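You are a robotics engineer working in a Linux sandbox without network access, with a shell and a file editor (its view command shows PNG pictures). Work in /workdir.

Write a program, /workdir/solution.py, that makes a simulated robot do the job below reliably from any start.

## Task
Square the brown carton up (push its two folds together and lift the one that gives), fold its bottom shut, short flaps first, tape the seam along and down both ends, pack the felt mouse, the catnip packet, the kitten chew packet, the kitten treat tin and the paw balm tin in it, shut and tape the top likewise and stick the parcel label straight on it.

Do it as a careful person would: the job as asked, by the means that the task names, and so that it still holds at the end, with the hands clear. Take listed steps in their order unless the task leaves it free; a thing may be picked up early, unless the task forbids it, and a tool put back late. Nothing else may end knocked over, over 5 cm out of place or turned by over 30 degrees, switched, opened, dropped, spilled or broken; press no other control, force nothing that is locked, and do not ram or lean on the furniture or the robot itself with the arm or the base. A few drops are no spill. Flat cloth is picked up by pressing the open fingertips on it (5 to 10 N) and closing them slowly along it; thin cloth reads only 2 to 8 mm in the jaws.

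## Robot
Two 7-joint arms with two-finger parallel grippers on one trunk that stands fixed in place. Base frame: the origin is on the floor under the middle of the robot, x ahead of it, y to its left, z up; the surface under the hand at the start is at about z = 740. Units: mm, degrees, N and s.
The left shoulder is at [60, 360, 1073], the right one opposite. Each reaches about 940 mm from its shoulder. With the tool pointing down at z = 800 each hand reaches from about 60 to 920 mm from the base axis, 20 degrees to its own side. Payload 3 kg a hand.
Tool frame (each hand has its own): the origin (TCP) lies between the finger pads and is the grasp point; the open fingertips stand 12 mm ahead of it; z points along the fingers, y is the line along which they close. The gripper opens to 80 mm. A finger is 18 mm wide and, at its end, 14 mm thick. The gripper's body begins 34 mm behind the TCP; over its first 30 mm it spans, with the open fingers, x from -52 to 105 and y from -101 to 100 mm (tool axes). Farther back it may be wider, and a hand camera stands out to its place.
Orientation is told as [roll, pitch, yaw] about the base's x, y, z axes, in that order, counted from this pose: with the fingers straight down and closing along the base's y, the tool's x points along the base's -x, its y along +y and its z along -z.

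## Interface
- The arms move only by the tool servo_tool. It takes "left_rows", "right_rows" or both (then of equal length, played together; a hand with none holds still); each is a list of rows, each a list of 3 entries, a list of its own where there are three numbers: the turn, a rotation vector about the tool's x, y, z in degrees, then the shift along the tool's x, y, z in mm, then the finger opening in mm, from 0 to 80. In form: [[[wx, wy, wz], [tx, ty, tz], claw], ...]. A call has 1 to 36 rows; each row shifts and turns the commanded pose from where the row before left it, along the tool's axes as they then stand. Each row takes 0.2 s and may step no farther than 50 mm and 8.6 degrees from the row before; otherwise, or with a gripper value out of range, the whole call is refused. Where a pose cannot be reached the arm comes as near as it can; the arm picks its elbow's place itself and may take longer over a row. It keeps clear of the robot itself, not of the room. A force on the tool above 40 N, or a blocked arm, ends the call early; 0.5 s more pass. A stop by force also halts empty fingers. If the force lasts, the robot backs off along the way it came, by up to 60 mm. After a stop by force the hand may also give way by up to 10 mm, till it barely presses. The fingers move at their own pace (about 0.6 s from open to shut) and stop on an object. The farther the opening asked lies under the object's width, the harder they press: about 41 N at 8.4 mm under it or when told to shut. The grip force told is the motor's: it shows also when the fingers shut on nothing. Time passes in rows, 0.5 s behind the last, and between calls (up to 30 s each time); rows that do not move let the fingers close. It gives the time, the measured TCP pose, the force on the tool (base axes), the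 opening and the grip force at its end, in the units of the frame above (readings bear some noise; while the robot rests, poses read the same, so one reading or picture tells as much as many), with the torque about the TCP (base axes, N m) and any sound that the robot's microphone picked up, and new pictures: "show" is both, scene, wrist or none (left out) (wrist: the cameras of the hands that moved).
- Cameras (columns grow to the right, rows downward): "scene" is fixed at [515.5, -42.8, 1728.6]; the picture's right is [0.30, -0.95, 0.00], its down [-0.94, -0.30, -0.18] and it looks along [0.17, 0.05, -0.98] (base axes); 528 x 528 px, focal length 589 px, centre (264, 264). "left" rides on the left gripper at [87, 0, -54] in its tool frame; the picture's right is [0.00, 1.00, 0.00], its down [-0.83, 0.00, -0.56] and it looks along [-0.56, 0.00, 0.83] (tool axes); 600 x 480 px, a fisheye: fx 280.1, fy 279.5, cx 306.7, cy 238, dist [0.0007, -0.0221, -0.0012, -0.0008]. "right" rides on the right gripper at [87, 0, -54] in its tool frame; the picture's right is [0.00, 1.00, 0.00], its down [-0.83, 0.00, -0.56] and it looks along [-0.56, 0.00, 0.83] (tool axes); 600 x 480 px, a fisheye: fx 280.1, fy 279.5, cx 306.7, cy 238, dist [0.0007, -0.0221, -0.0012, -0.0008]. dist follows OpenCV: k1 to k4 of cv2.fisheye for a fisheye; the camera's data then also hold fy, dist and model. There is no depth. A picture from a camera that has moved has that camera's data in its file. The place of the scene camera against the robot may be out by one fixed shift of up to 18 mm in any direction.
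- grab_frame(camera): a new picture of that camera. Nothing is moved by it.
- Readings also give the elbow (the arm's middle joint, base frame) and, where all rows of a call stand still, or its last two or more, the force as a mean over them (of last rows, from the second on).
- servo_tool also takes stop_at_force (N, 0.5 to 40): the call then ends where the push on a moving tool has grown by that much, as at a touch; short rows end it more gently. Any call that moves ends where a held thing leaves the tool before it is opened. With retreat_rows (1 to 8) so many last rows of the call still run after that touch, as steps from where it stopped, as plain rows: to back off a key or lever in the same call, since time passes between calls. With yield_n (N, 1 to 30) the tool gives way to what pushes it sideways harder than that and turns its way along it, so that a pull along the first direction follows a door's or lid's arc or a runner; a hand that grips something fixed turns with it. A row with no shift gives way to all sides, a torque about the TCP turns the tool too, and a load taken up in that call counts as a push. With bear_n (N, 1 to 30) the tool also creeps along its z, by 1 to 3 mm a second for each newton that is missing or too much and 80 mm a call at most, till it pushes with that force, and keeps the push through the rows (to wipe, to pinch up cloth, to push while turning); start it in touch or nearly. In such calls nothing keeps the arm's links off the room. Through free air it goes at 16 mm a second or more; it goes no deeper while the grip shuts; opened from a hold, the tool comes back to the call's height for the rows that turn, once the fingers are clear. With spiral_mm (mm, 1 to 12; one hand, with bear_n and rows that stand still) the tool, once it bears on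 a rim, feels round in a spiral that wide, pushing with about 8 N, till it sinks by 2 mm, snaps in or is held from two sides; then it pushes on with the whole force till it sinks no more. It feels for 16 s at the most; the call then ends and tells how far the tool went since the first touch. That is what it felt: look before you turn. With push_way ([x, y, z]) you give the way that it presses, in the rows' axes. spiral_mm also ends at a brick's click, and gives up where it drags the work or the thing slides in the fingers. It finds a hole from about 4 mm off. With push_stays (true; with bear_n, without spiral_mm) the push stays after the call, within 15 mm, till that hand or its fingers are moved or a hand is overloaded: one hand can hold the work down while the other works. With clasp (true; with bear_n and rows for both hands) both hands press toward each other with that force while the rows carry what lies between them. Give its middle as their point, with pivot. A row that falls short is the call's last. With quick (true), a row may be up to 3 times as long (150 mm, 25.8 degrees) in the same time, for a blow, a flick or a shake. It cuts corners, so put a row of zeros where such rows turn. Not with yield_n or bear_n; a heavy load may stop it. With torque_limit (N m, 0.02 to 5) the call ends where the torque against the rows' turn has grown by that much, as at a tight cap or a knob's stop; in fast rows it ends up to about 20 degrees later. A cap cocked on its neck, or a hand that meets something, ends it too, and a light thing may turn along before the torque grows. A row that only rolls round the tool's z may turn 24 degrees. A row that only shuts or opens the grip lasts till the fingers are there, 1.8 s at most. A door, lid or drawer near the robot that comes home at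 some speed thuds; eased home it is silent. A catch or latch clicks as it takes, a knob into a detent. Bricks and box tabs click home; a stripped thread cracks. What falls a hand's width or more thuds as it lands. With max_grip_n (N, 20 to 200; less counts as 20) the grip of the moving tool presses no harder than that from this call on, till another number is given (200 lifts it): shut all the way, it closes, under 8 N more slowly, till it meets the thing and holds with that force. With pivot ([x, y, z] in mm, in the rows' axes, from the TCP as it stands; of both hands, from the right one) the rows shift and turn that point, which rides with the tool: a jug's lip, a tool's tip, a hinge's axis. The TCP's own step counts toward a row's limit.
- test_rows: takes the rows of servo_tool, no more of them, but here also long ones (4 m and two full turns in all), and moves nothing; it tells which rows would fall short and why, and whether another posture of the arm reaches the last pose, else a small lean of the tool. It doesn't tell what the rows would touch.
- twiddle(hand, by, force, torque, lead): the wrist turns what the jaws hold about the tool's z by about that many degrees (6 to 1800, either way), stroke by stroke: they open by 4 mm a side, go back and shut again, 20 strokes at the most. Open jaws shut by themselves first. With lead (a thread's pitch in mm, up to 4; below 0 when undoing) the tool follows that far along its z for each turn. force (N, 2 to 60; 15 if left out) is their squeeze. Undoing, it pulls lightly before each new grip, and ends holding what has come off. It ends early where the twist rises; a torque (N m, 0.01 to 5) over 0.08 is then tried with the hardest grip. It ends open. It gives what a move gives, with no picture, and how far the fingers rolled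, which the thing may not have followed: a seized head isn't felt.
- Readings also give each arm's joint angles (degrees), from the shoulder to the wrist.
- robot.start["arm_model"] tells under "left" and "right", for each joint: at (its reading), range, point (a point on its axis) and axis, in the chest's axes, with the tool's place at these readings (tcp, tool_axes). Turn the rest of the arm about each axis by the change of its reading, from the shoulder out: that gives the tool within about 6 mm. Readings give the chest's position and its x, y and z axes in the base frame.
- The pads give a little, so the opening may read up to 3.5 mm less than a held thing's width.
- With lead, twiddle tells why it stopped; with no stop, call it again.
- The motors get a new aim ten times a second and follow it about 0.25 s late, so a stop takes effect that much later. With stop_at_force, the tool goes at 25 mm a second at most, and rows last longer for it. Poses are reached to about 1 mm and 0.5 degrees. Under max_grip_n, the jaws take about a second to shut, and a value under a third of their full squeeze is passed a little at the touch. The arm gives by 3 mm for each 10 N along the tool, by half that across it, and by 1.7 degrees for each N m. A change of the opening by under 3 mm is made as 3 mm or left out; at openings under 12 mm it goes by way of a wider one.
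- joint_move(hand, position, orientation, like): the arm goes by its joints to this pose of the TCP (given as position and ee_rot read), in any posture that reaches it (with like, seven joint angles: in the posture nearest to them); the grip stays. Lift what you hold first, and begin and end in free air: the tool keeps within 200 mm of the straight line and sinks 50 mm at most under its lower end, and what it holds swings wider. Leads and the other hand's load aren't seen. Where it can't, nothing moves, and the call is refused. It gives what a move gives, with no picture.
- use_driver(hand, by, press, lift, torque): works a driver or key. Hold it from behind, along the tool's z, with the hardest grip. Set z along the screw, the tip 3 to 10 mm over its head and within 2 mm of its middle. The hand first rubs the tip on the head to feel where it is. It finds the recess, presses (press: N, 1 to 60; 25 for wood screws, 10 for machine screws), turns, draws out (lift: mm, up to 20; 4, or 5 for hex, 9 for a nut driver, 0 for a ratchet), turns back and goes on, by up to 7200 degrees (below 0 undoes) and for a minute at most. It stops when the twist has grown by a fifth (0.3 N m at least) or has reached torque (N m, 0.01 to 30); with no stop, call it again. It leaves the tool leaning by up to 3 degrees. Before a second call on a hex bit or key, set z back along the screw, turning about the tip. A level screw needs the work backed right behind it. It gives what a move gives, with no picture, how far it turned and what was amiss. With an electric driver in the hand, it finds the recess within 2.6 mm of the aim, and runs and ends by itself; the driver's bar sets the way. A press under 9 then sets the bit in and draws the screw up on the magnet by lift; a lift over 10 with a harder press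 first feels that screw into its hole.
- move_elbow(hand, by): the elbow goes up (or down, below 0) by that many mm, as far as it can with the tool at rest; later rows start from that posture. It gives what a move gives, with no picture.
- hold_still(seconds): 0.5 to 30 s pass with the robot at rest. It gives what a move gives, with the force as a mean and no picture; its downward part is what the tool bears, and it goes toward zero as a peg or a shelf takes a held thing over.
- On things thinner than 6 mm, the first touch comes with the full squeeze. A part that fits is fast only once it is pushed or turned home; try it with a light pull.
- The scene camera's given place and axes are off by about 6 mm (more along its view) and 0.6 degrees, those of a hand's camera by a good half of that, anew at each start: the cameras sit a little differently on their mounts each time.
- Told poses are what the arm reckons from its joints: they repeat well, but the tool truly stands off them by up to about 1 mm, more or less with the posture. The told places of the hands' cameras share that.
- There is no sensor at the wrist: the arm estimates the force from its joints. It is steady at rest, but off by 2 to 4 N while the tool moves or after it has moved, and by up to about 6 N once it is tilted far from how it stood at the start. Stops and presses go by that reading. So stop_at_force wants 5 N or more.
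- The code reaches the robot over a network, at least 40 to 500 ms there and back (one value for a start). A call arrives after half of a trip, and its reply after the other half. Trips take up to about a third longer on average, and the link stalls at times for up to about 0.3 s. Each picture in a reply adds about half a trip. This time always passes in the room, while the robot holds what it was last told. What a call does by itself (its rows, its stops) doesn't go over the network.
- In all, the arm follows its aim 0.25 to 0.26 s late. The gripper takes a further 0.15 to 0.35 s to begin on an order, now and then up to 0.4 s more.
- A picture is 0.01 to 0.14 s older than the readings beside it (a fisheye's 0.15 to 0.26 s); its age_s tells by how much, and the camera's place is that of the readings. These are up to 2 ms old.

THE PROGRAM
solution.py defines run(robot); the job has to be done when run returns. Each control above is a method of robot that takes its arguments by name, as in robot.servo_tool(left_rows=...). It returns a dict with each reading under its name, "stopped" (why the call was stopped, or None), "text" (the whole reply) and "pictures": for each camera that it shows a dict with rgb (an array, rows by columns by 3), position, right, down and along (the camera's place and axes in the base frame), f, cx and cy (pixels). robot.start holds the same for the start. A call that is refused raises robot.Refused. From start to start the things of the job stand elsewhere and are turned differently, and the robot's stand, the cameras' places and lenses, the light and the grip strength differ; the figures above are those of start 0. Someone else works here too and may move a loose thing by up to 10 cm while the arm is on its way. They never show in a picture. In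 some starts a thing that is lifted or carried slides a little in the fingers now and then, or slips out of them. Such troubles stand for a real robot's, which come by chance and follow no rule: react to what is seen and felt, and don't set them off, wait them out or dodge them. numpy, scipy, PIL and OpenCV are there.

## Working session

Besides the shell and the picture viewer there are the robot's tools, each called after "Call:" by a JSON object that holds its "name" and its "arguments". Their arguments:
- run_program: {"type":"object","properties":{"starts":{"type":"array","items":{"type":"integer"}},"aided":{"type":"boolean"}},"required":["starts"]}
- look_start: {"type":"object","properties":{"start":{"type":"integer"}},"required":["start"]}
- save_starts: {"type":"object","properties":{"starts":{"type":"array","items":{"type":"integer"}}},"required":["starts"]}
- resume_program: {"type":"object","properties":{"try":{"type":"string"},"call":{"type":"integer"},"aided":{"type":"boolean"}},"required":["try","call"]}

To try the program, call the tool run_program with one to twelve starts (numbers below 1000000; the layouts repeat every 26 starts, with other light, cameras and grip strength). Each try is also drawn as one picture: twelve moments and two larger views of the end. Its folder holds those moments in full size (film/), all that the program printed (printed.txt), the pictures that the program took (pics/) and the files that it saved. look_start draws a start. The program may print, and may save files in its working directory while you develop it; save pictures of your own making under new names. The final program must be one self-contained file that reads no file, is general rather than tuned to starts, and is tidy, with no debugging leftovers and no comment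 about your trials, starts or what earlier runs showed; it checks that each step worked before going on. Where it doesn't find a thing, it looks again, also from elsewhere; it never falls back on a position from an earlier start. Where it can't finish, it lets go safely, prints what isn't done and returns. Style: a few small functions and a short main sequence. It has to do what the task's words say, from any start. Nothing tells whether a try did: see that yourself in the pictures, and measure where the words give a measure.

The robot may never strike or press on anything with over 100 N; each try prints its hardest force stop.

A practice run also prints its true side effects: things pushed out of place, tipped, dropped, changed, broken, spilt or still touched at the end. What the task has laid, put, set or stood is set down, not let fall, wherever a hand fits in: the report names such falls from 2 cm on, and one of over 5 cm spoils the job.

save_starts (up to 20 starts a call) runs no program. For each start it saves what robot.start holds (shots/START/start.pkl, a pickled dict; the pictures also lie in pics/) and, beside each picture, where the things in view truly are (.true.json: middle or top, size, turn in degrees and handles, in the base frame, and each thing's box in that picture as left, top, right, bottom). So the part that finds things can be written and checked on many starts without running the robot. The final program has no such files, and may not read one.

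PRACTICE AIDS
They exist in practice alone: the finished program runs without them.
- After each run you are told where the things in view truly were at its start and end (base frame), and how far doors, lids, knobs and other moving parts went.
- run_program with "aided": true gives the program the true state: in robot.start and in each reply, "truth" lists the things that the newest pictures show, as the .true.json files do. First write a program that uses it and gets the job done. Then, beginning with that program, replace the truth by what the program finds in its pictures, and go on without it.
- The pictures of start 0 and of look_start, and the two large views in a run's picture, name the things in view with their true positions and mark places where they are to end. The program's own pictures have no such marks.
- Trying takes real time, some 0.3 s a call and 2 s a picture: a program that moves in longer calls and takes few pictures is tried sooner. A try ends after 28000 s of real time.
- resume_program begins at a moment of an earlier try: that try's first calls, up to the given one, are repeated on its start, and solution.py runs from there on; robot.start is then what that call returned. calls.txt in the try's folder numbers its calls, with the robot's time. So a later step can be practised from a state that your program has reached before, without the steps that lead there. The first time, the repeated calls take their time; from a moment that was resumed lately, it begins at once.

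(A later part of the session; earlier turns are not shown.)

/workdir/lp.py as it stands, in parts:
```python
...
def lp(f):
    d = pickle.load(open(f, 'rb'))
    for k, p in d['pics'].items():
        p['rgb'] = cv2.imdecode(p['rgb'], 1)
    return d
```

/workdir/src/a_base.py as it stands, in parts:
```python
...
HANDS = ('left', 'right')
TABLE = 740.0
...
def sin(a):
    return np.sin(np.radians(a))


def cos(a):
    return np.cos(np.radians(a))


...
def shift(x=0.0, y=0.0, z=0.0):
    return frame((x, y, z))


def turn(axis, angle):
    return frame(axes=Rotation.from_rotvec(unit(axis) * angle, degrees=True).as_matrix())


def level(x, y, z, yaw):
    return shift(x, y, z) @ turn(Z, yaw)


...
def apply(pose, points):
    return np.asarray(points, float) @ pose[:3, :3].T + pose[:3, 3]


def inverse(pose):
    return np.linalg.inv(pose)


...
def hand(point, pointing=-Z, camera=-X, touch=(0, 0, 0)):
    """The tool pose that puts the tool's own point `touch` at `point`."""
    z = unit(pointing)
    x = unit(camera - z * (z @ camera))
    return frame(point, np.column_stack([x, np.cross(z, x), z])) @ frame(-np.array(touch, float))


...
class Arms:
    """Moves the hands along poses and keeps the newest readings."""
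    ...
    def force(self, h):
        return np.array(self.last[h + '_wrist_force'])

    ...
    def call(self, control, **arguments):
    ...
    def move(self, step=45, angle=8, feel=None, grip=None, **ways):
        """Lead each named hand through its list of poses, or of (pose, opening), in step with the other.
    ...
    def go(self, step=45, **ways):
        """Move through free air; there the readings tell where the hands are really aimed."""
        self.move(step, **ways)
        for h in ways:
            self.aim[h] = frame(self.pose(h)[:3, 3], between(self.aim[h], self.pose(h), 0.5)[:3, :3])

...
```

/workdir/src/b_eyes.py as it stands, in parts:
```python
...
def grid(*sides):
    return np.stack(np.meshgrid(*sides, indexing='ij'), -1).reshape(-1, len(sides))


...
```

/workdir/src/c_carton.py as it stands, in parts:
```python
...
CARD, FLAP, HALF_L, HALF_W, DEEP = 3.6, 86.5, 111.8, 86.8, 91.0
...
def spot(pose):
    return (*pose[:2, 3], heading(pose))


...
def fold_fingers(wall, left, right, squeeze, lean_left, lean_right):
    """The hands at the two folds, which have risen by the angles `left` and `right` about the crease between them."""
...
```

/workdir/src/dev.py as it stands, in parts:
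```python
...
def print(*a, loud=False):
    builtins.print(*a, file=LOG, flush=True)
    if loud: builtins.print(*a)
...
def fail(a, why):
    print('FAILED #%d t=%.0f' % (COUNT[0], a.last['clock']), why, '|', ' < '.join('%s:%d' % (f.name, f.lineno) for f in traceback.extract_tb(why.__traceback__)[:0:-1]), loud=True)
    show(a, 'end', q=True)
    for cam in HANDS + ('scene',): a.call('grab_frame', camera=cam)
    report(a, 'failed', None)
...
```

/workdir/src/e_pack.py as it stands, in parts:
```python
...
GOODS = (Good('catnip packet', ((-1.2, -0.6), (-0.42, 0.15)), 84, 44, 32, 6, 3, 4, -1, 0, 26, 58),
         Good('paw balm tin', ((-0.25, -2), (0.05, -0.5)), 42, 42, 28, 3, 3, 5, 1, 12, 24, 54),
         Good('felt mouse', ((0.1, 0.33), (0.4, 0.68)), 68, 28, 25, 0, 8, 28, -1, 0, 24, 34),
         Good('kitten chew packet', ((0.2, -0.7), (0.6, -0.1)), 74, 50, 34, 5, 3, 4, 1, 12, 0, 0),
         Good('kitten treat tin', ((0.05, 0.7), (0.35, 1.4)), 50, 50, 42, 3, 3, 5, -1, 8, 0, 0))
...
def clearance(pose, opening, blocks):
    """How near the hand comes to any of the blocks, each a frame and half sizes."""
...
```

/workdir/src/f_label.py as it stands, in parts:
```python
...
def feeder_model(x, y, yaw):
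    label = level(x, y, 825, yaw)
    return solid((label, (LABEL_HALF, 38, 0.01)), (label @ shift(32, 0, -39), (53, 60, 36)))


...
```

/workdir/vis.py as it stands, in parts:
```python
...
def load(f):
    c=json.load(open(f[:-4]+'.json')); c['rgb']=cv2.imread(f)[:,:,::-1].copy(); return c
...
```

```bash
cd /workdir && cat runs/074_start41/log.txt | cut -c1-170 | grep -v roller; echo ======; tail -32 runs/074_start31/log.txt | cut -c1-220
```

```text
  cal (array([ 6. , -0.2, -5.4]), np.float64(0.4455839663878637)) (array([ 5.9, -0.6, -5.2]), np.float64(0.44539148137676393))
  cal (array([-1.2,  3.8, -1.2]), np.float64(0.4641873912621084)) (array([-1.4,  3.4, -1.2]), np.float64(0.4718580121989196))
SEE 1 #7 t=5 label [583.4 247.1  -0.2] q0.42 err [0.4 0.1]
SEE 2 #8 t=5 tape gun [ 891.8 -560.6   -6. ] q0.32 err [-0.6 -3.5]
SEE 3 #11 t=10 flat carton [643.9 -89.8  11.   88.3] q0.19 err [ 4.9 -0.8 -1. ]
   room 69 32 0
SEE 4 #14 t=22 flat carton [641.  -89.2  12.   88. ] q0.17 err [ 2.  -0.2 -0. ]
   room 68 33 -1
seat 4.0 #17 t=28 l[616.5  29.1 755.4] F[-0.2  1.   1.1] w50
seat 4.0 #19 t=32 r[ 700.8 -373.2  754.7] F[ 0.2 -1.6 -0.6] w50
squeezed #20 t=34 l[620.9  26.5 754.7] F[-7.  26.9  9.3] w50 r[ 699.1 -371.6  754.8] F[  6.1 -25.8   0.9] w50
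at 20 #21 t=40 l[619.   25.3 754.4] F[-1.2 11.7  4.1] w50 r[ 698.3 -362.1  810.7] F[ 1.1 -9.2  0.5] w50
SEE 5 #31 t=70 squared carton [ 657.5 -167.5   -0.8   17.2] q0.19 err [ 2.5 -0.5 -0.8]
up #37 t=83 l[ 649.9  -39.7 1004.2] F[-0.7  1.6 -2.1] w3 q[ 27  32   9  83  -4  64 -54] r[ 640.2 -339.7 1058.5] F[ 1.2 -0.1 -1.2] w80 q[-15   7  18 112  -2  61   4]
SEE 6 #42 t=90 carton [ 583.8 -119.   -11.5   14.9   -1.6   -1.     1.1   -1. ] q0.18 err [ 3.3 -2.2  0.5  0.9] bb0 bt0 fb0 lb0 rb0
down [ 1.9  1.8 63.3] #45 t=96 l[623.5 -39.4 979.9] F[ 0.6  1.1 -1. ] w3 r[ 570.5 -201.4 1016.5] F[-1.5 -0.6  4.2] w0
SEE 7 #51 t=109 carton [ 581.4 -117.3  -11.4   13.7   -0.8   -1.2   -1.6  -30. ] q0.21 err [ 0.4 -0.8  0.6  0.2] bb-29 bt0 fb0 lb0 lt0 rb0
SEE 8 #56 t=124 carton [ 579.2 -118.4  -18.7    2.9   55.6    0.    -0.8  -31.8] q0.21 err [-1.3 -3.3  0.3  0.6] bb-29 fb-1 lb55 rb0 rt0
SEE 9 #62 t=140 carton [ 582.5 -118.7  -19.3    2.3   54.7   56.3   -2.8  -30.2] q0.27 err [ 2.5 -0.3 -0.3 -0.4] bb-29 bt0 fb-1 lb55 rb56
SEE 10 #69 t=157 carton [ 580.  -117.2  -18.7    2.6   87.7   81.4   32.8  -29.6] q0.25 err [ 1.5 -0.1  0.3  0.3] bb-29 fb34 ft1 lb88 rb82
SEE 11 #71 t=162 carton [ 581.6 -113.5  -17.9    2.2   89.4   89.    86.9  -29.9] q0.28 err [ 2.2  0.2  0.1 -0.3] bb-29 fb90 ft0 lb89 rb89 rt0
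shut #74 t=170 l[503.7 -90.7 931.4] F[-1.7  4.  10.5] w50 r[ 655.7 -175.8  933.7] F[ 0.5 -1.   7.5] w0
SEE 12 #78 t=174 carton [ 579.3 -116.5  -16.9    1.9   89.7   89.6   88.3   87.9] q0.25 err [1.3 0.3 0.1 0. ] bb90 fb90 lb89 lt0 rb89
SEE 13 #80 t=177 tape gun [ 891.6 -560.5   -6.1] q0.31 err 
SEE 14 #82 t=179 tape gun [ 895.1 -556.1   -5.4] q0.33 err [ 1.9 -0.5]
hold #116 t=245 l[ 639.7 -134.5  931.1] F[-1.7  2.1  6.8] w50 r[ 333.   -32.7 1047.8] F[ 2.9 -0.7 -3.5] w22
   #127 NOTE heard: snap
SEE 15 #138 t=281 carton [ 579.4 -116.3  -16.6    2.2   89.9   90.    87.7   88.2] q0.20 err [ 0.9  0.7  0.4 -0. ] bb90 fb90 lb90 rb90 rt0
    tape [0.6 0.6 0.6 0.5 0.5 0.5]
    tape [0.6 0.6 0.5]
    tape [0.6 0.5 0.5 0.5 0.5 0.6]
    tape [0.5 0.4 0.4]
   bare []
clasp #148 t=300 l[550.7  -0.6 898. ] F[ 4.4 13.8 -3.1] w0 r[ 492.3 -196.   897.2] F[ -0.3 -12.6   3.1] w50
down #150 t=307 l[717.2 -18.8 917.4] F[1.4 9.6 3. ] w0 r[ 715.8 -222.9  915.4] F[  1.6 -10.5   6.2] w51
SEE 16 #155 t=317 lying carton [ 645.  -121.2    0.6   -2.2] q0.21 err [ 1.8 -1.3 -0.3]
up #161 t=330 l[649.9 -39.8 921.4] F[ 0.2  1.2 -1.6] w3 q[  21   39   17   85  -13   58 -138] r[ 680.1 -400.1 1099.9] F[-0.1  0.  -1.2] w50 q[ 3 12 -8 99  2 69 -5]
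SEE 17 #166 t=337 carton [ 582.9 -116.   -18.    -2.     0.    -0.5    1.    -0.6] q0.16 err [ 2.5 -0.3  0.  -0.4] bb90 bt0 ft0 lt0 rt0
down [-2.2  0.6 62. ] #169 t=343 l[604.8 -31.3 894.5] F[ 1.1  0.5 -1.4] w3 r[ 582.2 -206.9  931.3] F[-1.3  0.4  4.1] w0
SEE 18 #177 t=359 catnip packet [836.9 263.4 -87.5] q0.30 err [0.9 0.4]
   choice [180   0   0   0]
SEE 19 #179 t=364 catnip packet [836.7 262.3 -87.8] q0.33 err [ 0.7 -0.7]
   choice [180   0   0   0]
   grip 42.9 17.1
   grip 42.9 16.9
rest 783.7 #190 t=390 l[ 547.5 -127.7  783.9] F[0.7 0.2 0.4] w43 q[ 29  67  24  57 -11  83 -60]
swept #195 t=399 l[ 572.6 -136.4  777.1] F[ 0.8  0.8 -1.6] w80 q[ 29  54  19  84 -22  46 -52]
SEE 20 #199 t=403 carton [ 581.3 -115.3  -17.8   -1.9    0.2    0.1    0.6  -30.8] q0.22 err [0.3 0.2 0.2 0.1] bt-29 fb90 ft0 lb89 lt0 rt0
   packed catnip[-79. -28. -70.] y-107 t0
SEE 21 #202 t=407 paw balm tin [758.1 165.2  -0. ] q0.18 err [2.1 0.2]
   choice [195   0   0  12]
SEE 22 #204 t=412 paw balm tin [757.7 165.7 -45. ] q0.22 err [1.7 0.7]
   choice [240   0   0  12]
   grip 40.9 17.6
   grip 40.9 17.9
rest 779.4 #215 t=438 l[566.4 -75.6 778.5] F[-0.1  0.4  0.4] w41 q[ 47  62  -9  62   6  83 108]
swept #220 t=446 l[588.7 -82.6 776.5] F[0.8 1.3 0. ] w72 q[ 58  53 -20  86   7  49 113]
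SEE 23 #224 t=451 carton [ 583.6 -119.9  -18.8   -1.8   -0.8   -1.7   -0.3  -30.2] q0.21 err [1.5 0.3 1.2 0.7] bb90 bt-29 ft-1 lt0 rt0
   packed catnip[-81. -29. -70.] y-109 t0 balm[-80.  39. -72.] y-29 t0
SEE 24 #227 t=454 felt mouse [682. 124.   0.] q0.21 err [21.  1.]
   choice [180 -20  -5   0]
SEE 25 #229 t=458 felt mouse [680. 123.   0.] q0.00 err [19.  0.]
   choice [180 -20   0 -10]
   grip 16.0 18.0
   grip 16.0 17.3
rest 772.0 #241 t=483 l[ 550.  -132.4  772.4] F[ 0.4 -0.6 -0.1] w16 q[ 35  66  13  58  -2  79 -65]
swept #246 t=493 l[ 572.3 -140.4  777.4] F[1.1 2.4 0.6] w32 q[ 38  53   8  83  -8  44 -60]
SEE 26 #250 t=498 carton [ 582.2 -119.1  -19.1   -2.1   -0.6   -1.4   -2.6  -30.1] q0.23 err [ 1.3  0.1 -0.1 -0.5] bt-29 fb90 ft-1 lt0 rt0
   packed catnip[-86. -28. -70.] y-109 t0 balm[-80.  39. -72.] y-29 t0 felt[-47.  -7. -74.] y-106 t11
SEE 27 #253 t=502 kitten chew packet [754.  265.9 -91.7] q0.28 err [2.  0.9]
   choice [180 -10  10  12]
SEE 28 #255 t=506 kitten chew packet [753.1 264.7  87.5] q0.29 err [ 1.1 -0.3]
   choice [  0 -10  10  12]
   grip 52.4 19.2
   grip 51.5 18.0
rest 779.0 #266 t=533 l[596.  -90.5 779.7] F[-1.3  1.7 -0.1] w51 q[ 54  53 -15  83   2  50 114]
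SEE 29 #271 t=538 carton [ 582.2 -124.7  -20.6   -1.6   -0.5   -1.1   -0.3  -30.5] q0.22 err [0.7 0.3 0.4 0.2] bb90 bt-29 ft-1 lt0 rt0
   packed catnip[-85. -28. -70.] y-111 t0 balm[-80.  39. -72.] y-31 t0 felt[-47.  -7. -74.] y-108 t11 chew[ -2.  43. -70.] y74 t4
SEE 30 #274 t=541 kitten treat tin [838.7 143.  -26.1] q0.21 err [ 2.7 -0. ]
   choice [150   0   0   6]
SEE 31 #276 t=546 kitten treat tin [838.  143.6 -45.2] q0.25 err [2.  0.6]
   choice [180   0   0   6]
   grip 49.2 18.4
   grip 49.2 18.5
rest 787.0 #287 t=570 l[ 577.  -153.1  787. ] F[-0.7  1.2 -0.3] w49 q[ 31  53  16  83  -7  42 -65]
SEE 32 #292 t=576 carton [ 581.9 -124.7  -20.7   -2.     0.1   -1.2   -1.9  -31. ] q0.21 err [ 0.4  0.3  0.3 -0.1] bt-29 fb90 ft-1 lt0 rt0
   packed catnip[-84. -28. -70.] y-111 t0 balm[-80.  39. -72.] y-31 t0 felt[-46.  -7. -74.] y-108 t11 chew[ -2.  43. -71.] y74 t4 treat[  4. -33. -67.] y-155 t5
SEE 33 #294 t=578 carton [ 582.8 -124.3  -20.7   -2.1   -1.1   -1.5   -3.3  -29.8] q0.23 err [ 1.3  0.8  0.3 -0.2] bt-29 ft-1 lt0 rb89 rt0
SEE 34 #299 t=593 carton [ 578.2 -126.7  -21.    -2.2   56.6   -1.8   -2.6  -30.2] q0.23 err [-2.3 -1.7  0.  -0.4] bt-29 ft-1 lb89 lt0 rt56
SEE 35 #305 t=608 carton [ 584.1 -124.1  -20.1   -2.    55.1   55.5   -3.9  -30.3] q0.27 err [ 0.6 -0.4  0.9  0.6] bb90 bt-29 ft-1 lt55 rt56
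SEE 36 #312 t=624 carton [ 584.1 -126.8  -21.3   -2.1   82.6   87.5   33.8  -30.2] q0.29 err [ 1.6 -0.8  0.7  0.8] bt-29 fb90 ft34 lb89 lt88 rt82
SEE 37 #314 t=628 carton [ 586.2 -123.3  -19.7   -2.4   89.1   88.7   86.8  -29.5] q0.30 err [ 1.9  0.6  0.3 -1.4] bb90 bt-29 fb90 ft90 lb89 lt89 rt89
shut #317 t=636 l[508.6 -96.4 847.2] F[-2.9  4.3 10.2] w50 r[ 657.7 -189.6  849.6] F[-1.1  0.3 11.3] w0
SEE 38 #321 t=641 carton [ 584.5 -124.9  -20.6   -2.7   89.5   89.6   88.4   87.3] q0.25 err [ 1.1  0.4 -0.6 -0.4] bb90 bt90 fb90 ft90 lt89 rb89 rt89
SEE 39 #324 t=642 carton [ 579.9 -126.   -20.6   -2.7   89.7   89.7   88.5   87.4] q0.24 err [ 1.5  0.4 -0.6 -0.3] bb90 bt90 fb90 ft89 lt89 rb89 rt89
SEE 40 #326 t=645 tape gun [ 890.6 -554.5   -4.3] q0.31 err 
SEE 41 #328 t=647 tape gun [ 893.9 -551.6   -4. ] q0.31 err [ 1.3 -0.4]
hold #362 t=713 l[ 638.7 -147.9  847.1] F[0.4 1.6 6.1] w50 r[339.9 -26.1 962.4] F[ 2.2  0.1 -5.1] w22
   #371 NOTE heard: snap
SEE 42 #382 t=749 carton [ 577.9 -124.9  -20.1   -2.3   90.1   90.1   87.1   87.8] q0.14 err [ 0.9  1.6 -0.1 -0.4] bb90 bt90 ft90 lb89 lt90 rb89 rt90
    tape [0.6 0.6 0.5 0.5 0.5 0.6]
    tape [0.5 0.5 0.5]
    tape [0.6 0.6 0.6 0.6 0.5 0.5]
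    tape [0.5 0.5 0.4]
   bare []
SEE 43 #387 t=756 label [583.6 246.9   0.3] q0.44 err [ 0.6 -0.1]
pinch #393 t=771 l[537.5 246.5 840.9] F[5.1 2.8 6.9] w6
SEE 44 #396 t=776 peeled None q0.00 err 
held -1.9 #403 t=793 l[ 523.7 -150.2  864. ] F[-0.2  3.1 -1.1] w0 q[  -6   59   63  110 -114   53    8] r[ 607.5 -180.4  849. ] F[-1.6  0.8  5.3] w44 q[ 137  -69 -108  10
dabbed #410 t=818 l[ 579.6  179.4 1013.3] F[-0.1  2.8 -2. ] w14 q[-77  43  93 139 -97  30 -24] r[ 517.9 -149.1  853.1] F[-0.6 -0.3 -1.1] w44 q[ 129  -54 -104  131  -68   
peek labelled [ 577.6 -126.4  -20.    -2.2] (array([ -3.6, -41.4,   0.7]), np.float64(-1.0), 0) l F[ 0.   2.9 -1.9] w14.4 r F[ 0.6 -0.5 -0.8] w44.1
SEE 45 #412 t=820 labelled None q0.00 err 
======
rest 783.7 #191 t=386 l[ 547.2 -126.9  785.2] F[ 0.5 -1.4  3.5] w44 q[ 28  67  25  58 -12  83 -61]
swept #196 t=395 l[ 571.7 -135.5  776.3] F[ 1.5 -1.9  0.5] w80 q[ 28  54  20  84 -23  46 -52]
SEE 21 #200 t=399 carton [ 581.4 -112.4  -17.9   -2.3    0.4    0.5    0.2  -28.3] q0.19 err [0.  3.  0.1 0.1] bt-30 fb90 ft1 lt0 rt0
   packed catnip[-79. -33. -70.] y-107 t0
SEE 22 #203 t=403 paw balm tin [810.8 167.6 -58.9] q0.18 err [-1.2 -0.4]
   choice [180   0   0  12]
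SEE 23 #205 t=408 paw balm tin [810.9 169.3 -48.4] q0.21 err [-1.1  1.3]
   choice [240   0   0  12]
   grip 40.6 19.8
   grip 40.6 19.9
rest 779.4 #216 t=435 l[565.5 -73.1 778.3] F[ 1.3 -1.6  2. ] w41 q[ 47  62  -9  64   6  82 108]
swept #222 t=445 l[587.9 -81.  776.4] F[ 1.5 -1.7  1.2] w72 q[ 58  52 -20  87   6  48 113]
SEE 24 #226 t=449 carton [ 580.7 -117.6  -18.5   -1.7    1.5   -0.3    0.5  -33.6] q0.19 err [-2.3  0.  -0.5  0.3] bb90 bt-29 ft0 lt0 rt0
   packed catnip[-77. -30. -70.] y-108 t0 balm[-76.  39. -72.] y-29 t0
SEE 25 #229 t=452 felt mouse [734. 127.   0.] q0.26 err [17.  0.]
   choice [180 -20   0 -10]
SEE 26 #231 t=455 felt mouse [735. 127.   0.] q0.00 err [18.  0.]
   choice [180 -20   0 -10]
   grip 16.8 18.2
   grip 16.8 17.6
rest 772.0 #243 t=481 l[ 547.2 -130.8  772. ] F[ 1.1 -1.5  1.3] w16 q[ 35  65  12  60  -1  78 -65]
swept #248 t=489 l[ 569.8 -137.9  777.9] F[ 1.6 -1.8  0.1] w32 q[ 37  52   8  84  -9  44 -59]
SEE 27 #252 t=494 carton [ 580.8 -115.5  -18.7   -1.9    0.6   -0.5    0.3  -30.2] q0.18 err [-1.8  1.2 -0.7 -0.4] bt-29 fb90 ft0 lt0 rt0
   packed catnip[-84. -31. -70.] y-107 t0 balm[-76.  38. -72.] y-29 t0 felt[-45.  -5. -74.] y-109 t0
SEE 28 #255 t=499 kitten chew packet [806.2 268.2 -93.2] q0.28 err [-1.8  0.2]
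   choice [180   0  10  12]
SEE 29 #257 t=504 kitten chew packet [807.9 269.2  86.5] q0.33 err [-0.1  1.2]
   choice [ 0  0 10 12]
   #258 NOTE left hand out of reach, approached as far as the arm can: row 1 (row 1: the arm is stretched; short by 4.0 mm and 1.0 degrees)
FAILED #258 t=506 a pose was out of reach | move:141 < go:146 < travel:156 < pick:965 < pack:1014 < stage_a:1105
end #258 t=506 l[827.7 299.  907.3] F[ 0.6 -0.4 -0.5] w72 q[  0  72   5  26   7  92 -89] r[ 638.9 -480.7 1080.8] F[ 0.  -0.3  1.8] w0 q[   1    7  -13  108    2   65 -103]
SEE 30 #261 t=506 failed None q0.00 err 
```

```bash
cd /workdir && cat lp.py; cat b.sh; cat ed.py; python3 -c "
from lp import lp
import glob
for s in (29,32,34,104,39,40,31,41):
    fs=sorted(glob.glob('runs/074_start%d/v*.pkl'%s))
    for f in fs[2:3]+fs[-1:]:
        d=lp(f)
        print(s,f.split('/')[-1],[(k[13:],e.get('now'),e['centre'][2]) for k,e in d['truth'].items() if k.endswith('wall')])
d=lp('runs/074_start104/v003_carton.pkl')
for k,e in d['truth'].items():
    if 'wall' in k or k=='brown carton': print(e)
"; cat runs/074_start104/calls.txt | head -24
```

```text
import pickle, cv2, numpy as np, glob
def lp(f):
    d = pickle.load(open(f, 'rb'))
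    for k, p in d['pics'].items():
        p['rgb'] = cv2.imdecode(p['rgb'], 1)
    return d
cat src/a_base.py src/dev.py $(ls src/[b-y]_*.py) ${1:-src/z_main.py} > solution.py; python3 -c "import ast;ast.parse(open('solution.py').read())"
def sub(f,a,b):
    f='src/'+f+'.py'; s=open(f).read(); assert s.count(a)==1,(f,a,s.count(a)); open(f,'w').write(s.replace(a,b))
def cut(f,a,b,new):
    f='src/'+f+'.py'; s=open(f).read(); i=s.index(a); j=s.index(b,i+1) if b else len(s); open(f,'w').write(s[:i]+new+s[j:])
29 v003_carton.pkl [('back wall', 178.0, 752.0), ('right wall', 2.0, 745.0), ('left wall', 2.0, 749.0)]
29 v005_failed.pkl [('left wall', 22.3, 781.0), ('back wall', 157.7, 820.0), ('right wall', 22.3, 785.0)]
32 v003_carton.pkl [('back wall', 178.0, 752.0), ('right wall', 2.0, 745.0), ('left wall', 2.0, 749.0)]
32 v005_failed.pkl [('left wall', 2.1, 763.0), ('right wall', 2.1, 796.0), ('back wall', 177.9, 799.0)]
34 v003_carton.pkl [('back wall', 178.0, 752.0), ('right wall', 2.0, 745.0), ('left wall', 2.0, 749.0)]
34 v005_failed.pkl [('left wall', 5.8, 754.0), ('right wall', 5.8, 750.0), ('back wall', 174.2, 763.0)]
104 v003_carton.pkl [('back wall', 178.0, 752.0), ('right wall', 2.0, 745.0), ('left wall', 2.0, 749.0)]
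104 v005_failed.pkl [('left wall', 6.6, 755.0), ('back wall', 173.4, 765.0), ('right wall', 6.6, 751.0)]
39 v003_carton.pkl [('back wall', 178.0, 752.0), ('right wall', 2.0, 745.0), ('left wall', 2.0, 749.0)]
39 v005_failed.pkl [('left wall', 6.0, 755.0), ('back wall', 174.0, 764.0), ('right wall', 6.0, 751.0)]
40 v003_carton.pkl [('back wall', 178.0, 752.0), ('right wall', 2.0, 745.0)]
40 v008_failed.pkl [('back wall', 166.5, 785.0), ('right wall', 13.5, 762.0), ('left wall', 13.5, 765.0)]
31 v003_carton.pkl [('back wall', 178.0, 752.0), ('right wall', 2.0, 745.0), ('left wall', 2.0, 749.0)]
31 v030_failed.pkl [('back wall', 92.3, 787.0), ('left wall', 87.7, 787.0)]
41 v003_carton.pkl [('back wall', 178.0, 752.0), ('right wall', 2.0, 745.0)]
41 v045_labelled.pkl [('left wall', 87.7, 787.0), ('back wall', 92.3, 787.0)]
{'name': 'brown carton', 'centre': [666.0, -18.0, 742.0], 'size': [220.0, 91.0, 4.0], 'yaw': -90.0, 'tilt': 0, 'foot_top_z': [740.0, 743.0]}
{'name': 'brown carton back wall', 'centre': [665.0, -188.0, 752.0], 'moves': 'turns', 'axis': [-1.0, 0.01, 0.0], 'pivot': [665.0, -298.0, 750.0], 'now': 178.0, 'shut_open': [90.0, 0.0]}
{'name': 'brown carton right wall', 'centre': [665.0, -214.0, 745.0], 'moves': 'turns', 'axis': [-1.0, 0.01, 0.0], 'pivot': [666.0, -128.0, 743.0], 'now': 2.0, 'shut_open': [90.0, 0.0]}
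{'name': 'brown carton left wall', 'centre': [666.0, 7.0, 749.0], 'moves': 'turns', 'axis': [-1.0, 0.01, 0.0], 'pivot': [666.0, -78.0, 750.0], 'now': 2.0, 'shut_open': [90.0, 0.0]}
1 1.1 s servo_tool
2 1.6 s grab_frame
3 2.3 s grab_frame
4 5.3 s servo_tool
5 5.7 s grab_frame
6 6.5 s grab_frame
7 7.2 s grab_frame
8 8.0 s grab_frame
9 11.7 s servo_tool
10 12.1 s grab_frame
11 12.8 s grab_frame
12 24.1 s servo_tool
13 24.5 s grab_frame
14 25.1 s grab_frame
15 27.6 s servo_tool
16 29.2 s servo_tool
17 32.3 s servo_tool
18 33.8 s servo_tool
19 36.9 s servo_tool
20 39.6 s servo_tool
21 46.4 s servo_tool
22 51.5 s servo_tool
23 52.0 s grab_frame
24 52.6 s grab_frame
```

```bash
cd /workdir && cat > t_sq.py <<'EOF'


def theta(arms):
    arms.call('grab_frame', camera='right')
    T = SEEN['truth']
    return [e['now'] for k, e in T.items() if k.endswith('right wall')], T['brown carton']['centre'], T['brown carton']['yaw'], T['brown carton'].get('tilt')


def ff(wall, right, squeeze, ll, lr, hl, hr):
    crease, poses = wall @ shift(0, -110, CARD), {}
    for h, side, length, rise, lean, tip in (('left', 1, 220, 0, ll, hl), ('right', -1, 170, right, lr, hr)):
        fold = length * (side * Y * cos(rise) + Z * sin(rise)) - side * squeeze * Y
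        poses[h] = crease @ hand(fold, -Z * cos(lean) - side * Y * sin(lean), side * Y, (-9, 0, 12 - tip))
    return poses


def run(robot):
    arms = Arms(robot)
    arms.claw = {h: 50 for h in HANDS}
    try:
        _, c, yaw, _ = theta(arms)
        wall = level(c[0], c[1], TABLE, yaw + 90)
        arms.go(25, **{h: shift(z=40) @ p for h, p in ff(wall, 0, -5, -15, -15, 2.4, 2.4).items()})
        for ll, lr, hl, hr, sq in ((-15, -15, 2.4, 2.4, 11), (-15, -15, 2.4, 2.4, 7), (-15, -15, 2.4, 2.4, 14), (-5, -15, 2.4, 2.4, 10), (0, -15, 2.4, 2.4, 10), (5, -15, 0.8, 2.4, 10), (0, 0, 2.4, 2.4, 10), (5, 5, 0.8, 0.8, 10)):
            arms.go(8, **{h: [shift(z=15) @ p, shift(z=4) @ p] for h, p in ff(wall, 0, -5, ll, lr, hl, hr).items()})
            arms.move(1.5, **ff(wall, 0, -4, ll, lr, hl, hr))
            arms.move(2, **ff(wall, 0, sq, ll, lr, hl, hr))
            out = [theta(arms)[0]]
            f0 = arms.force('left'), arms.force('right')
            for r in (3, 6):
                arms.move(1.5, **ff(wall, r, sq, ll, lr, hl, hr))
                out.append(theta(arms)[0])
            f1 = arms.force('left'), arms.force('right')
            arms.move(2, **ff(wall, 0, sq, ll, lr, hl, hr))
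            arms.move(3, **ff(wall, 0, -5, ll, lr, hl, hr))
            t, c, yaw, _ = theta(arms)
            print((ll, lr, hl, hr, sq), out, *f0, *f1, 'rest', t, c, yaw, loud=True)
            wall = level(c[0], c[1], TABLE, yaw + 90)
    except Trouble as why:
        fail(arms, why)
EOF
sh b.sh t_sq.py
```

```text
(no output)
```

Call:
{"name": "resume_program", "arguments": {"try": "074_start104", "call": 14, "aided": true}}

```text
start 104: the program ran to its end; ended at 168 s after 90 calls; force stops 0; side effects: none; picture: runs/075_start104/film.png
truly, at the start (base frame, mm): brown carton middle [666.0, -18.0, 742.0], turned -90.0 degrees; felt mouse middle [661.0, 173.0, 762.0], turned 0.0 degrees; brown carton inside top [627.0, -18.0, 828.0], turned -90.0 degrees; catnip packet middle [836.0, 313.0, 766.0], turned -88.0 degrees; kitten chew packet middle [752.0, 315.0, 767.0], turned -93.0 degrees; kitten treat tin middle [836.0, 193.0, 771.0], turned -90.0 degrees; paw balm tin middle [756.0, 215.0, 764.0], turned -90.0 degrees; parcel label middle [583.0, 297.0, 825.0], turned -90.0 degrees; label feeder middle [609.0, 297.0, 787.0], turned -90.0 degrees; goods board middle [700.0, 255.0, 745.0], turned -90.0 degrees; brown carton back bottom flap middle [576.0, -188.0, 752.0], turned to 0.0 degrees (shut 90.0, open 0.0); brown carton front bottom flap middle [577.0, -18.0, 742.0], turned to 0.0 degrees (shut 90.0, open 0.0); brown carton left bottom flap middle [581.0, 7.0, 749.0], turned to 0.0 degrees (shut 90.0, open 0.0); brown carton back wall middle [665.0, -188.0, 752.0], turned to 178.0 degrees (shut 90.0, open 0.0); brown carton left wall middle [666.0, 7.0, 749.0], turned to 2.0 degrees (shut 90.0, open 0.0); tea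 towel middle [450.0, 702.0, 882.0], its own corners [[283.0, 815.0, 880.0], [285.0, 811.0, 882.0], [292.0, 812.0, 883.0], [296.0, 812.0, 886.0]], 27% lying open
truly, at the end (base frame, mm): brown carton middle [664.0, -13.0, 742.0], turned -90.0 degrees; felt mouse middle [661.0, 173.0, 762.0], turned 0.0 degrees; brown carton inside top [624.0, -13.0, 828.0], turned -90.0 degrees; catnip packet middle [836.0, 313.0, 766.0], turned -88.0 degrees; kitten chew packet middle [752.0, 315.0, 767.0], turned -93.0 degrees; kitten treat tin middle [836.0, 193.0, 771.0], turned -90.0 degrees; paw balm tin middle [756.0, 215.0, 764.0], turned -90.0 degrees; parcel label middle [583.0, 297.0, 825.0], turned -90.0 degrees; brown carton right wall middle [664.0, -208.0, 745.0], turned to 2.0 degrees (shut 90.0, open 0.0); brown carton left wall middle [664.0, 12.0, 749.0], turned to 2.0 degrees (shut 90.0, open 0.0); brown carton back wall middle [664.0, -183.0, 752.0], turned to 178.0 degrees (shut 90.0, open 0.0); brown carton left bottom flap middle [579.0, 12.0, 749.0], turned to 0.0 degrees (shut 90.0, open 0.0); brown carton right bottom flap middle [580.0, -208.0, 745.0], turned to -0.0 degrees (shut 90.0, open 0.0); brown carton right top flap middle [749.0, -208.0, 745.0], turned to -0.0 degrees (shut 90.0, open 0.0); brown carton left top flap middle [749.0, 12.0, 749.0], turned to 0.0 degrees (shut 90.0, open 0.0); goods board middle [700.0, 255.0, 745.0], turned -90.0 degrees
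truly, parts that move: brown carton back bottom flap turns from 90 (shut) to 0 (open) degrees: 0 at the start, 0 to 0 on the way, 0 at the end; brown carton front bottom flap turns from 90 (shut) to 0 (open) degrees: 0 at the start, 0 to 0 on the way, 0 at the end; brown carton left bottom flap turns from 90 (shut) to 0 (open) degrees: 0 at the start, 0 to 0 on the way, 0 at the end; brown carton back wall turns from 90 (shut) to 0 (open) degrees: 178 at the start, 171.8 to 178 on the way, 178 at the end; brown carton left wall turns from 90 (shut) to 0 (open) degrees: 2 at the start, 2 to 8.2 on the way, 2 at the end; brown carton back top flap turns from 90 (shut) to 0 (open) degrees: 0 at the start, 0 to 0 on the way, 0 at the end; brown carton left top flap turns from 90 (shut) to 0 (open) degrees: 0 at the start, 0 to 0 on the way, 0 at the end; brown carton right wall turns from 90 (shut) to 0 (open) degrees: 2 at the start, 2 to 8.2 on the way, 2 at the end
(-15, -15, 2.4, 2.4, 11) [[2.0], [2.0], [2.1]] [-3.1 19.1  3. ] [ -0.3 -19.7   1.2] [-2.8 19.7  3.3] [ -1.4 -21.5   1.5] rest [2.0] [666.0, -17.0, 742.0] -90.0
(-15, -15, 2.4, 2.4, 7) [[2.0], [2.1], [2.1]] [-1.  15.1  2.6] [ -2.6 -15.4   2. ] [-1.4 15.5  3. ] [ -2.9 -16.   -0.9] rest [2.0] [665.0, -16.0, 742.0] -90.0
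(-15, -15, 2.4, 2.4, 14) [[2.0], [2.0], [2.1]] [-3.2 25.5  5.1] [ -0.9 -25.9   3.1] [-2.3 26.   5.2] [ -1.5 -26.7   1.2] rest [2.0] [665.0, -15.0, 742.0] -90.0
(-5, -15, 2.4, 2.4, 10) [[2.0], [2.0], [2.0]] [-2.9 20.4  4.2] [ -0.3 -20.3   3.9] [-2.5 20.8  4.1] [ -1.  -19.9  -1.9] rest [2.0] [665.0, -14.0, 742.0] -90.0
(0, -15, 2.4, 2.4, 10) [[2.0], [4.6], [7.8]] [-2.2 17.8  3.4] [ -1.  -16.5   1.5] [-1.7 17.3  2.8] [ -2.3 -19.4   0.6] rest [2.0] [665.0, -13.0, 742.0] -90.0
(5, -15, 0.8, 2.4, 10) [[2.0], [4.7], [7.7]] [-0.6 18.9 -1.2] [ -0.2 -18.9   2.8] [-0.5 18.8 -1. ] [ -1.8 -18.3   1. ] rest [2.0] [665.0, -12.0, 742.0] -90.0
(0, 0, 2.4, 2.4, 10) [[2.0], [2.0], [2.1]] [-0.8 16.2  2.5] [ -0.9 -17.2   3.7] [-0.8 16.6  2. ] [  0.5 -16.5  -0.4] rest [2.0] [664.0, -12.0, 742.0] -90.0
(5, 5, 0.8, 0.8, 10) [[2.0], [5.2], [8.2]] [-0.6 17.   0.3] [ -1.2 -16.4   0.8] [-0.9 18.4  1.2] [ -1.  -16.5   2.8] rest [2.0] [664.0, -13.0, 742.0] -90.0
```

```bash
cd /workdir; ls runs/074_start40/film; cat runs/074_start40/calls.txt | sed -n 18,28p; sed -n 9,22p runs/074_start40/log.txt | cut -c1-200; cat m.py; cat k13.py | head -50
```

```text
00_0s.png
01_5s.png
02_24s.png
03_29s.png
04_36s.png
05_53s.png
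06_61s.png
07_75s.png
08_85s.png
09_95s.png
10_104s.png
11_104s.png
18 33.5 s servo_tool
19 36.4 s servo_tool
20 39.0 s servo_tool
21 45.4 s servo_tool
22 53.4 s servo_tool
23 61.4 s servo_tool
24 62.8 s servo_tool
25 65.0 s servo_tool
26 66.4 s servo_tool
27 69.4 s servo_tool
28 71.8 s servo_tool
seat 4.0 #17 t=32 l[602.9  97.4 755.6] F[-0.1 -0.1  1.1] w50
seat 4.0 #19 t=36 r[ 710.1 -298.5  755.6] F[-0.2  0.   0.1] w50
squeezed #20 t=39 l[605.6  94.4 755.1] F[-8.9 21.9  5.1] w50 r[ 708.6 -297.4  756.1] F[  6.8 -21.5  -0.4] w50
at 20 #21 t=45 l[604.6  93.7 755.2] F[-1.9  8.8  1.5] w50 r[ 707.4 -287.6  812.5] F[ 3.1 -9.4  2.2] w50
   wide search (array([682.6, -96.2,  -1.4,   5.2]), np.float64(0.057242748330961844)) (array([ 551.6, -151.9,   -1.5,   11.2]), np.float64(0.08649402324006454))
SEE 5 #31 t=75 squared carton None q0.09 err 
   wide search (array([673.3, -96.6,  -3.3,   3.6]), np.float64(0.06129399523687186)) (array([567. ,  -9.6,  -1.1,   1.3]), np.float64(0.06666089824330651))
SEE 6 #34 t=85 squared carton None q0.07 err 
   wide search (array([672.7, -97.3,  -3.1,   1.1]), np.float64(0.058639559910652825)) (array([ 582.6, -161.5,   -1.9,   12.7]), np.float64(0.07138287012031425))
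SEE 7 #37 t=95 squared carton None q0.07 err 
FAILED #37 t=95 the squared carton cannot be found | find:393 < square_up:568 < stage_a:1101
end #37 t=95 l[ 630.9   40.5 1130.3] F[-1.4 -0.1  0.1] w80 q[ 8 19 26 86 -8 76 34] r[ 670.1 -339.8 1130.9] F[-0.4 -0.1 -0.8] w80 q[-13  10  16  98  -3  73   4]
SEE 8 #40 t=95 failed None q0.00 err 
#!/usr/bin/env python3
# m.py cols scale files...  (file may carry :x0,y0,x1,y1 crop) -> v/a.png
import sys,cv2,numpy as np,os
out='v/a.png'
a=sys.argv[1:]
if a[0].endswith('.png'): out=a.pop(0)
cols=int(a[0]); sc=float(a[1]); ims=[]
for f in a[2:]:
    crop=None
    if ':' in f: f,c=f.split(':'); crop=list(map(int,c.split(',')))
    im=cv2.imread(f)
    if im is None: print('missing',f); continue
    if crop: im=im[crop[1]:crop[3],crop[0]:crop[2]]
    im=cv2.resize(im,None,fx=sc,fy=sc,interpolation=cv2.INTER_AREA if sc<1 else cv2.INTER_CUBIC)
    cv2.putText(im,os.path.basename(f)[:-4],(4,14),0,0.45,(0,0,0),3);cv2.putText(im,os.path.basename(f)[:-4],(4,14),0,0.45,(0,255,255),1)
    ims.append(im)
H=max(i.shape[0] for i in ims);W=max(i.shape[1] for i in ims)
ims=[cv2.copyMakeBorder(i,0,H-i.shape[0],0,W-i.shape[1],0) for i in ims]
while len(ims)%cols: ims.append(np.zeros_like(ims[0]))
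cv2.imwrite(out,np.vstack([np.hstack(ims[i:i+cols]) for i in range(0,len(ims),cols)]))
exec(open('src/a_base.py').read()); exec(open('src/c_carton.py').read()); exec(open('src/e_pack.py').read())
from lp import *
np.set_printoptions(precision=0, suppress=True)
def fingers(base, left=0, right=0, squeeze=-8, ll=-15, lr=-15):
    base, poses = base @ shift(z=CARD), []
    for side, length, rise, lean in ((1, 220, left, ll), (-1, 170, right, lr)):
        fold = length * (side * Y * cos(rise) + Z * sin(rise)) - side * squeeze * Y
        poses.append(base @ hand(fold, -Z * cos(lean) - side * Y * sin(lean), side * Y, (-9, 0, 9.6)))
    return poses
def blk(e): return (level(*e['centre'], e['yaw']), np.array(e['size'])/2)
goal=level(660,-215,TABLE,0)
for s in range(27,39):
    T={}
    for f in sorted(glob.glob('runs/069_start%d/v*.pkl'%s)): T.update(lp(f)['truth'])
    c=T['brown carton']; g=T['blue tape gun']
    crease = level(*c['centre'][:2], TABLE, c['yaw'] + 90) @ shift(0, -110)
    gun=level(*g['centre'], g['yaw']) @ shift(141.5, -50.5)
    B=[blk(T[k]) for k in T if not k.startswith('brown') and k!='blue tape gun']
    B+=[(gun@shift(-105,58)@turn(Z,a),(52,22,29)) for a in (0,45,90,135)]+[(gun@shift(-235,33.5),(60,10,15)),(gun@shift(-80,30),(95,42,29))]
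    boards=[blk(T[k]) for k in T if 'board' in k]
    def flat(cr):
        pts=grid((-132,132),(-167,217),(5,))
        gaps=[np.abs(apply(inverse(m)@cr,pts))-half for m,half in boards]
        return [g[:,:2].max(1).min() for g in gaps]
    def score(cr):
        h=[clearance(p,50,B) for p in fingers(cr)]
        return h[0],h[1]
    now=score(crease)
    best=max(((min(min(score(crease@shift(dx,dy))),12)-0.02*np.hypot(dx,dy),dx,dy) for dx in (0,) for dy in range(-40,41,4)))
    cr=crease@shift(best[1],best[2])
    path=[[clearance(p,50,B) for p in fingers(between(cr,goal,k[2]),k[0],k[1],k[3],k[4],k[5])] for k in ((0,4,0,5,-15,-12),(0,10,0,5,-15,-5),(0,20,0,5,-15,0),(2,35,.4,3,-5,0),(2,50,1,0,5,0))]
    print(s-26,crease[:2,3],int(heading(crease)),np.array(now),np.array(flat(crease)),best[1:],np.array(score(cr)),np.array(flat(cr)),*np.array(path).T)
```

View /workdir/runs/074_start40/film.png

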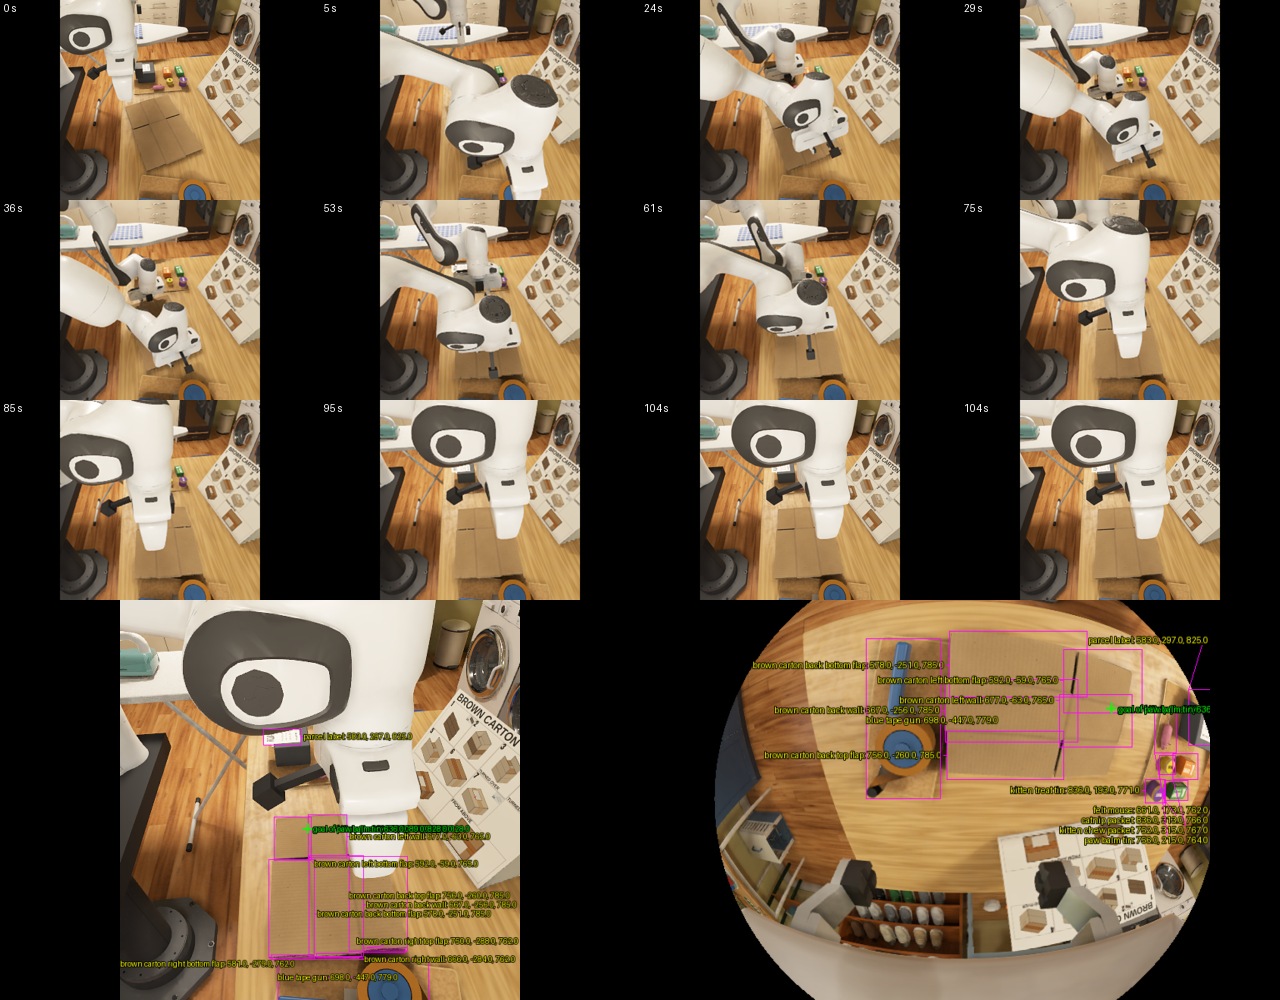

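```bash
cd /workdir && cat k15.py | head -20; cat > k16.py <<'EOF'
for f in 'a_base b_eyes c_carton e_pack f_label'.split(): exec(open('src/%s.py'%f).read())
import pickle
np.set_printoptions(precision=0, suppress=True)
L=pickle.load(open('layouts.pkl','rb'))
def blk(e): return (level(*e['centre'], e['yaw']), np.array(e['size'])/2)
for s in sorted(L):
    T=L[s]; c=T.get('brown carton')
    if not c or 'size' not in c: print(s,'none'); continue
    wall=level(*c['centre'][:2], TABLE, c['yaw'] + 90)
    b=T['goods board']['centre']; label=level(b[0]-117,b[1]+42,825,0)
    left = -152 - apply(inverse(label) @ wall, grid((-39, 39), (110,), (0,)))[:, 1].max()
    if left<25: wall=shift(y=left-25)@wall
    B={'treat':[(level(b[0]+136,b[1]-62,771,a),(23,10,21)) for a in (0,45,90,135)],'balm':[(level(b[0]+56,b[1]-40,764,0),(21,21,14))],'mouse':[(level(b[0]-30,b[1]-82,762,0),(50,14,13))],'feeder':feeder_model(*spot(label))[1]}
    out=[]
    for lean in (0,5):
        p=fold_fingers(wall,0,0,-4,lean,-15)['left']
        out.append(' '.join('%s %3.0f'%(k,clearance(p,50,v)) for k,v in B.items()))
    print(s,np.array(spot(wall)),b[:2],'room %3.0f'%left,' | '.join(out))
EOF
python3 k16.py
```

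```text
import builtins
for f in ('a_base','b_eyes','c_carton','d_tape','e_pack','f_label'): exec(open('src/%s.py'%f).read())
import pickle
L=pickle.load(open('layouts.pkl','rb'))
for s in (0,1,2,5,8,11):
    T=L[s]; label=level(*T['parcel label']['centre'],0)
    tops={g.name:level(*T[g.name]['centre'][:2],BOARD+g.height,T[g.name]['yaw'])@shift(19*('mouse' in g.name)) for g in GOODS}
    for i,g in enumerate(GOODS):
        blocks=[good_block(o,tops[o.name]) for o in GOODS[i+1:]]+list(feeder_model(*spot(label))[1])+carton_blocks(PLACE@shift(z=RIM_UPRIGHT))
        print=lambda *a: builtins.print(a[1],end=' ')
        p=choose_grip(g,tops[g.name],blocks); builtins.print('c%.0f r%.0f h%.0f|'%(clearance(p,g.width+22,blocks),overreach(p),heading(p)),end='')
    builtins.print()
0 [666. -18.   0.] [700.0, 255.0] room  53 treat  65 balm  56 mouse  19 feeder  27 | treat  62 balm  54 mouse  12 feeder  20
1 [667.  25. -20.] [700.0, 305.0] room  53 treat  54 balm  17 mouse  13 feeder  76 | treat  52 balm   7 mouse   9 feeder  75
2 [713. -44. -18.] [704.0, 208.0] room  24 treat  23 balm  16 mouse  12 feeder  56 | treat  24 balm   6 mouse   9 feeder  50
3 [673. -16.   7.] [700.0, 255.0] room  47 treat  67 balm  46 mouse  19 feeder  25 | treat  65 balm  41 mouse  12 feeder  18
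4 [627. -23.  34.] [700.0, 255.0] room  55 treat 169 balm 109 mouse  12 feeder  75 | treat 170 balm 109 mouse   9 feeder  70
5 [714. -48.   9.] [756.0, 208.0] room  31 treat  80 balm  28 mouse  12 feeder  10 | treat  80 balm  24 mouse   9 feeder   4
6 [720.   2. -15.] [700.0, 255.0] room  27 treat  25 balm  16 mouse  12 feeder  60 | treat  26 balm   6 mouse   9 feeder  54
7 [706.  19.  -5.] [700.0, 305.0] room  63 treat  56 balm  16 mouse  19 feeder  58 | treat  53 balm   6 mouse  12 feeder  54
8 [739.  27. -21.] [750.0, 305.0] room  51 treat  28 balm  16 mouse  12 feeder  80 | treat  27 balm   6 mouse   9 feeder  74
9 [729.  42. -14.] [750.0, 305.0] room  37 treat  54 balm  16 mouse  12 feeder  55 | treat  51 balm   6 mouse   9 feeder  55
10 [628. -12. -12.] [700.0, 255.0] room  41 treat  84 balm  48 mouse  18 feeder  23 | treat  81 balm  45 mouse  12 feeder  16
11 [705. -51. -12.] [700.0, 205.0] room  30 treat  38 balm  16 mouse  12 feeder  66 | treat  35 balm   6 mouse   9 feeder  60
12 [636. -48. -18.] [700.0, 205.0] room  26 treat  70 balm  22 mouse  12 feeder  28 | treat  66 balm  14 mouse   9 feeder  27
13 [ 694. -104.   -9.] [706.0, 210.0] room  89 treat  77 balm  34 mouse  19 feeder  80 | treat  75 balm  27 mouse   9 feeder  75
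14 [632. -19.  15.] [700.0, 255.0] room  48 treat 125 balm  59 mouse  13 feeder  32 | treat 125 balm  57 mouse   9 feeder  25
15 [639. -89.  12.] [700.0, 205.0] room  68 treat 117 balm  68 mouse  21 feeder  50 | treat 117 balm  65 mouse  14 feeder  43
16 none
17 [705. -65. -10.] [750.0, 205.0] room  45 treat  67 balm  30 mouse  17 feeder  28 | treat  64 balm  26 mouse  12 feeder  22Traceback (most recent call last):
  File "/workdir/k16.py", line 10, in <module>
    b=T['goods board']['centre']; label=level(b[0]-117,b[1]+42,825,0)
      ~^^^^^^^^^^^^^^^
KeyError: 'goods board'
```

```bash
cd /workdir && ls runs/074_start31 | head -20; cat > k17.py <<'EOF'
for f in 'a_base b_eyes c_carton e_pack f_label'.split(): exec(open('src/%s.py'%f).read())
good=GOODS[3]
for x,y,yaw,a in ((806.2,268.2,-93.2,(180,0,10,12)),(807.9,269.2,86.5,(0,0,10,12))):
    top=level(x,y,784,yaw)
    g=top @ turn(Z, a[0]) @ shift(good.grip_along, 0, -good.grip_depth) @ turn(Z, a[1]) @ turn(X, a[2]) @ turn(Y, a[3]) @ hand((0, 0, 0), -Z, X)
    for d in (0,60,130):
        p=g@shift(z=-d); arm = apply(inverse(p), (60, 360, 1073)) + 207 * Z
        print(p[:3,3].round(), np.hypot(arm[2], np.hypot(*arm[:2]) - 88))
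EOF
python3 k17.py; grep -l -i "someone\|slipped\|slid " -r runs/*/printed.txt runs/*/log.txt 2>/dev/null | head; grep -h NOTE runs/07[0-4]*/log.txt | sed 's/#[0-9]* //; s/[0-9]\+/N/g' | sort | uniq -c | sort -rn | cut -c1-200 | head -20
```

```text
calls.txt
film
film.png
log.txt
pics
printed.txt
solution.py
v001_label.pkl
v002_gun.pkl
v003_carton.pkl
v004_carton.pkl
v005_carton.pkl
v006_carton.pkl
v007_carton.pkl
v008_carton.pkl
v009_carton.pkl
v010_carton.pkl
v011_carton.pkl
v012_carton.pkl
v013_carton.pkl
[806. 273. 781.] 702.9154015476529
[817. 285. 839.] 709.1852917851453
[830. 299. 906.] 722.7538404102596
[808. 274. 781.] 704.8020653566701
[819. 286. 839.] 711.1706135539573
[832. 300. 906.] 724.8339673398846
runs/008_start104/printed.txt
runs/061_start104/printed.txt
runs/062_start104/printed.txt
runs/063_start104/printed.txt
    102    NOTE taken
      9    NOTE heard: snap
      5    NOTE stopped in row N (left hand): the force on the tool passed its limit at N N (the readings are from after the stop); the commanded pose is now the measured one
      4    NOTE stopped in row N (right hand): the force on the tool passed its limit at N N (the readings are from after the stop); the commanded pose is now the measured one
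      3    NOTE heard: snap, rip
      2    NOTE stopped in row N (left hand): the held thing left the tool; the commanded pose is now the measured one
      2    NOTE left hand out of reach, approached as far as the arm can: row N (row N: the arm is stretched; short by N.N mm and N.N degrees)
      1    NOTE heard: snap, rip, rip
```

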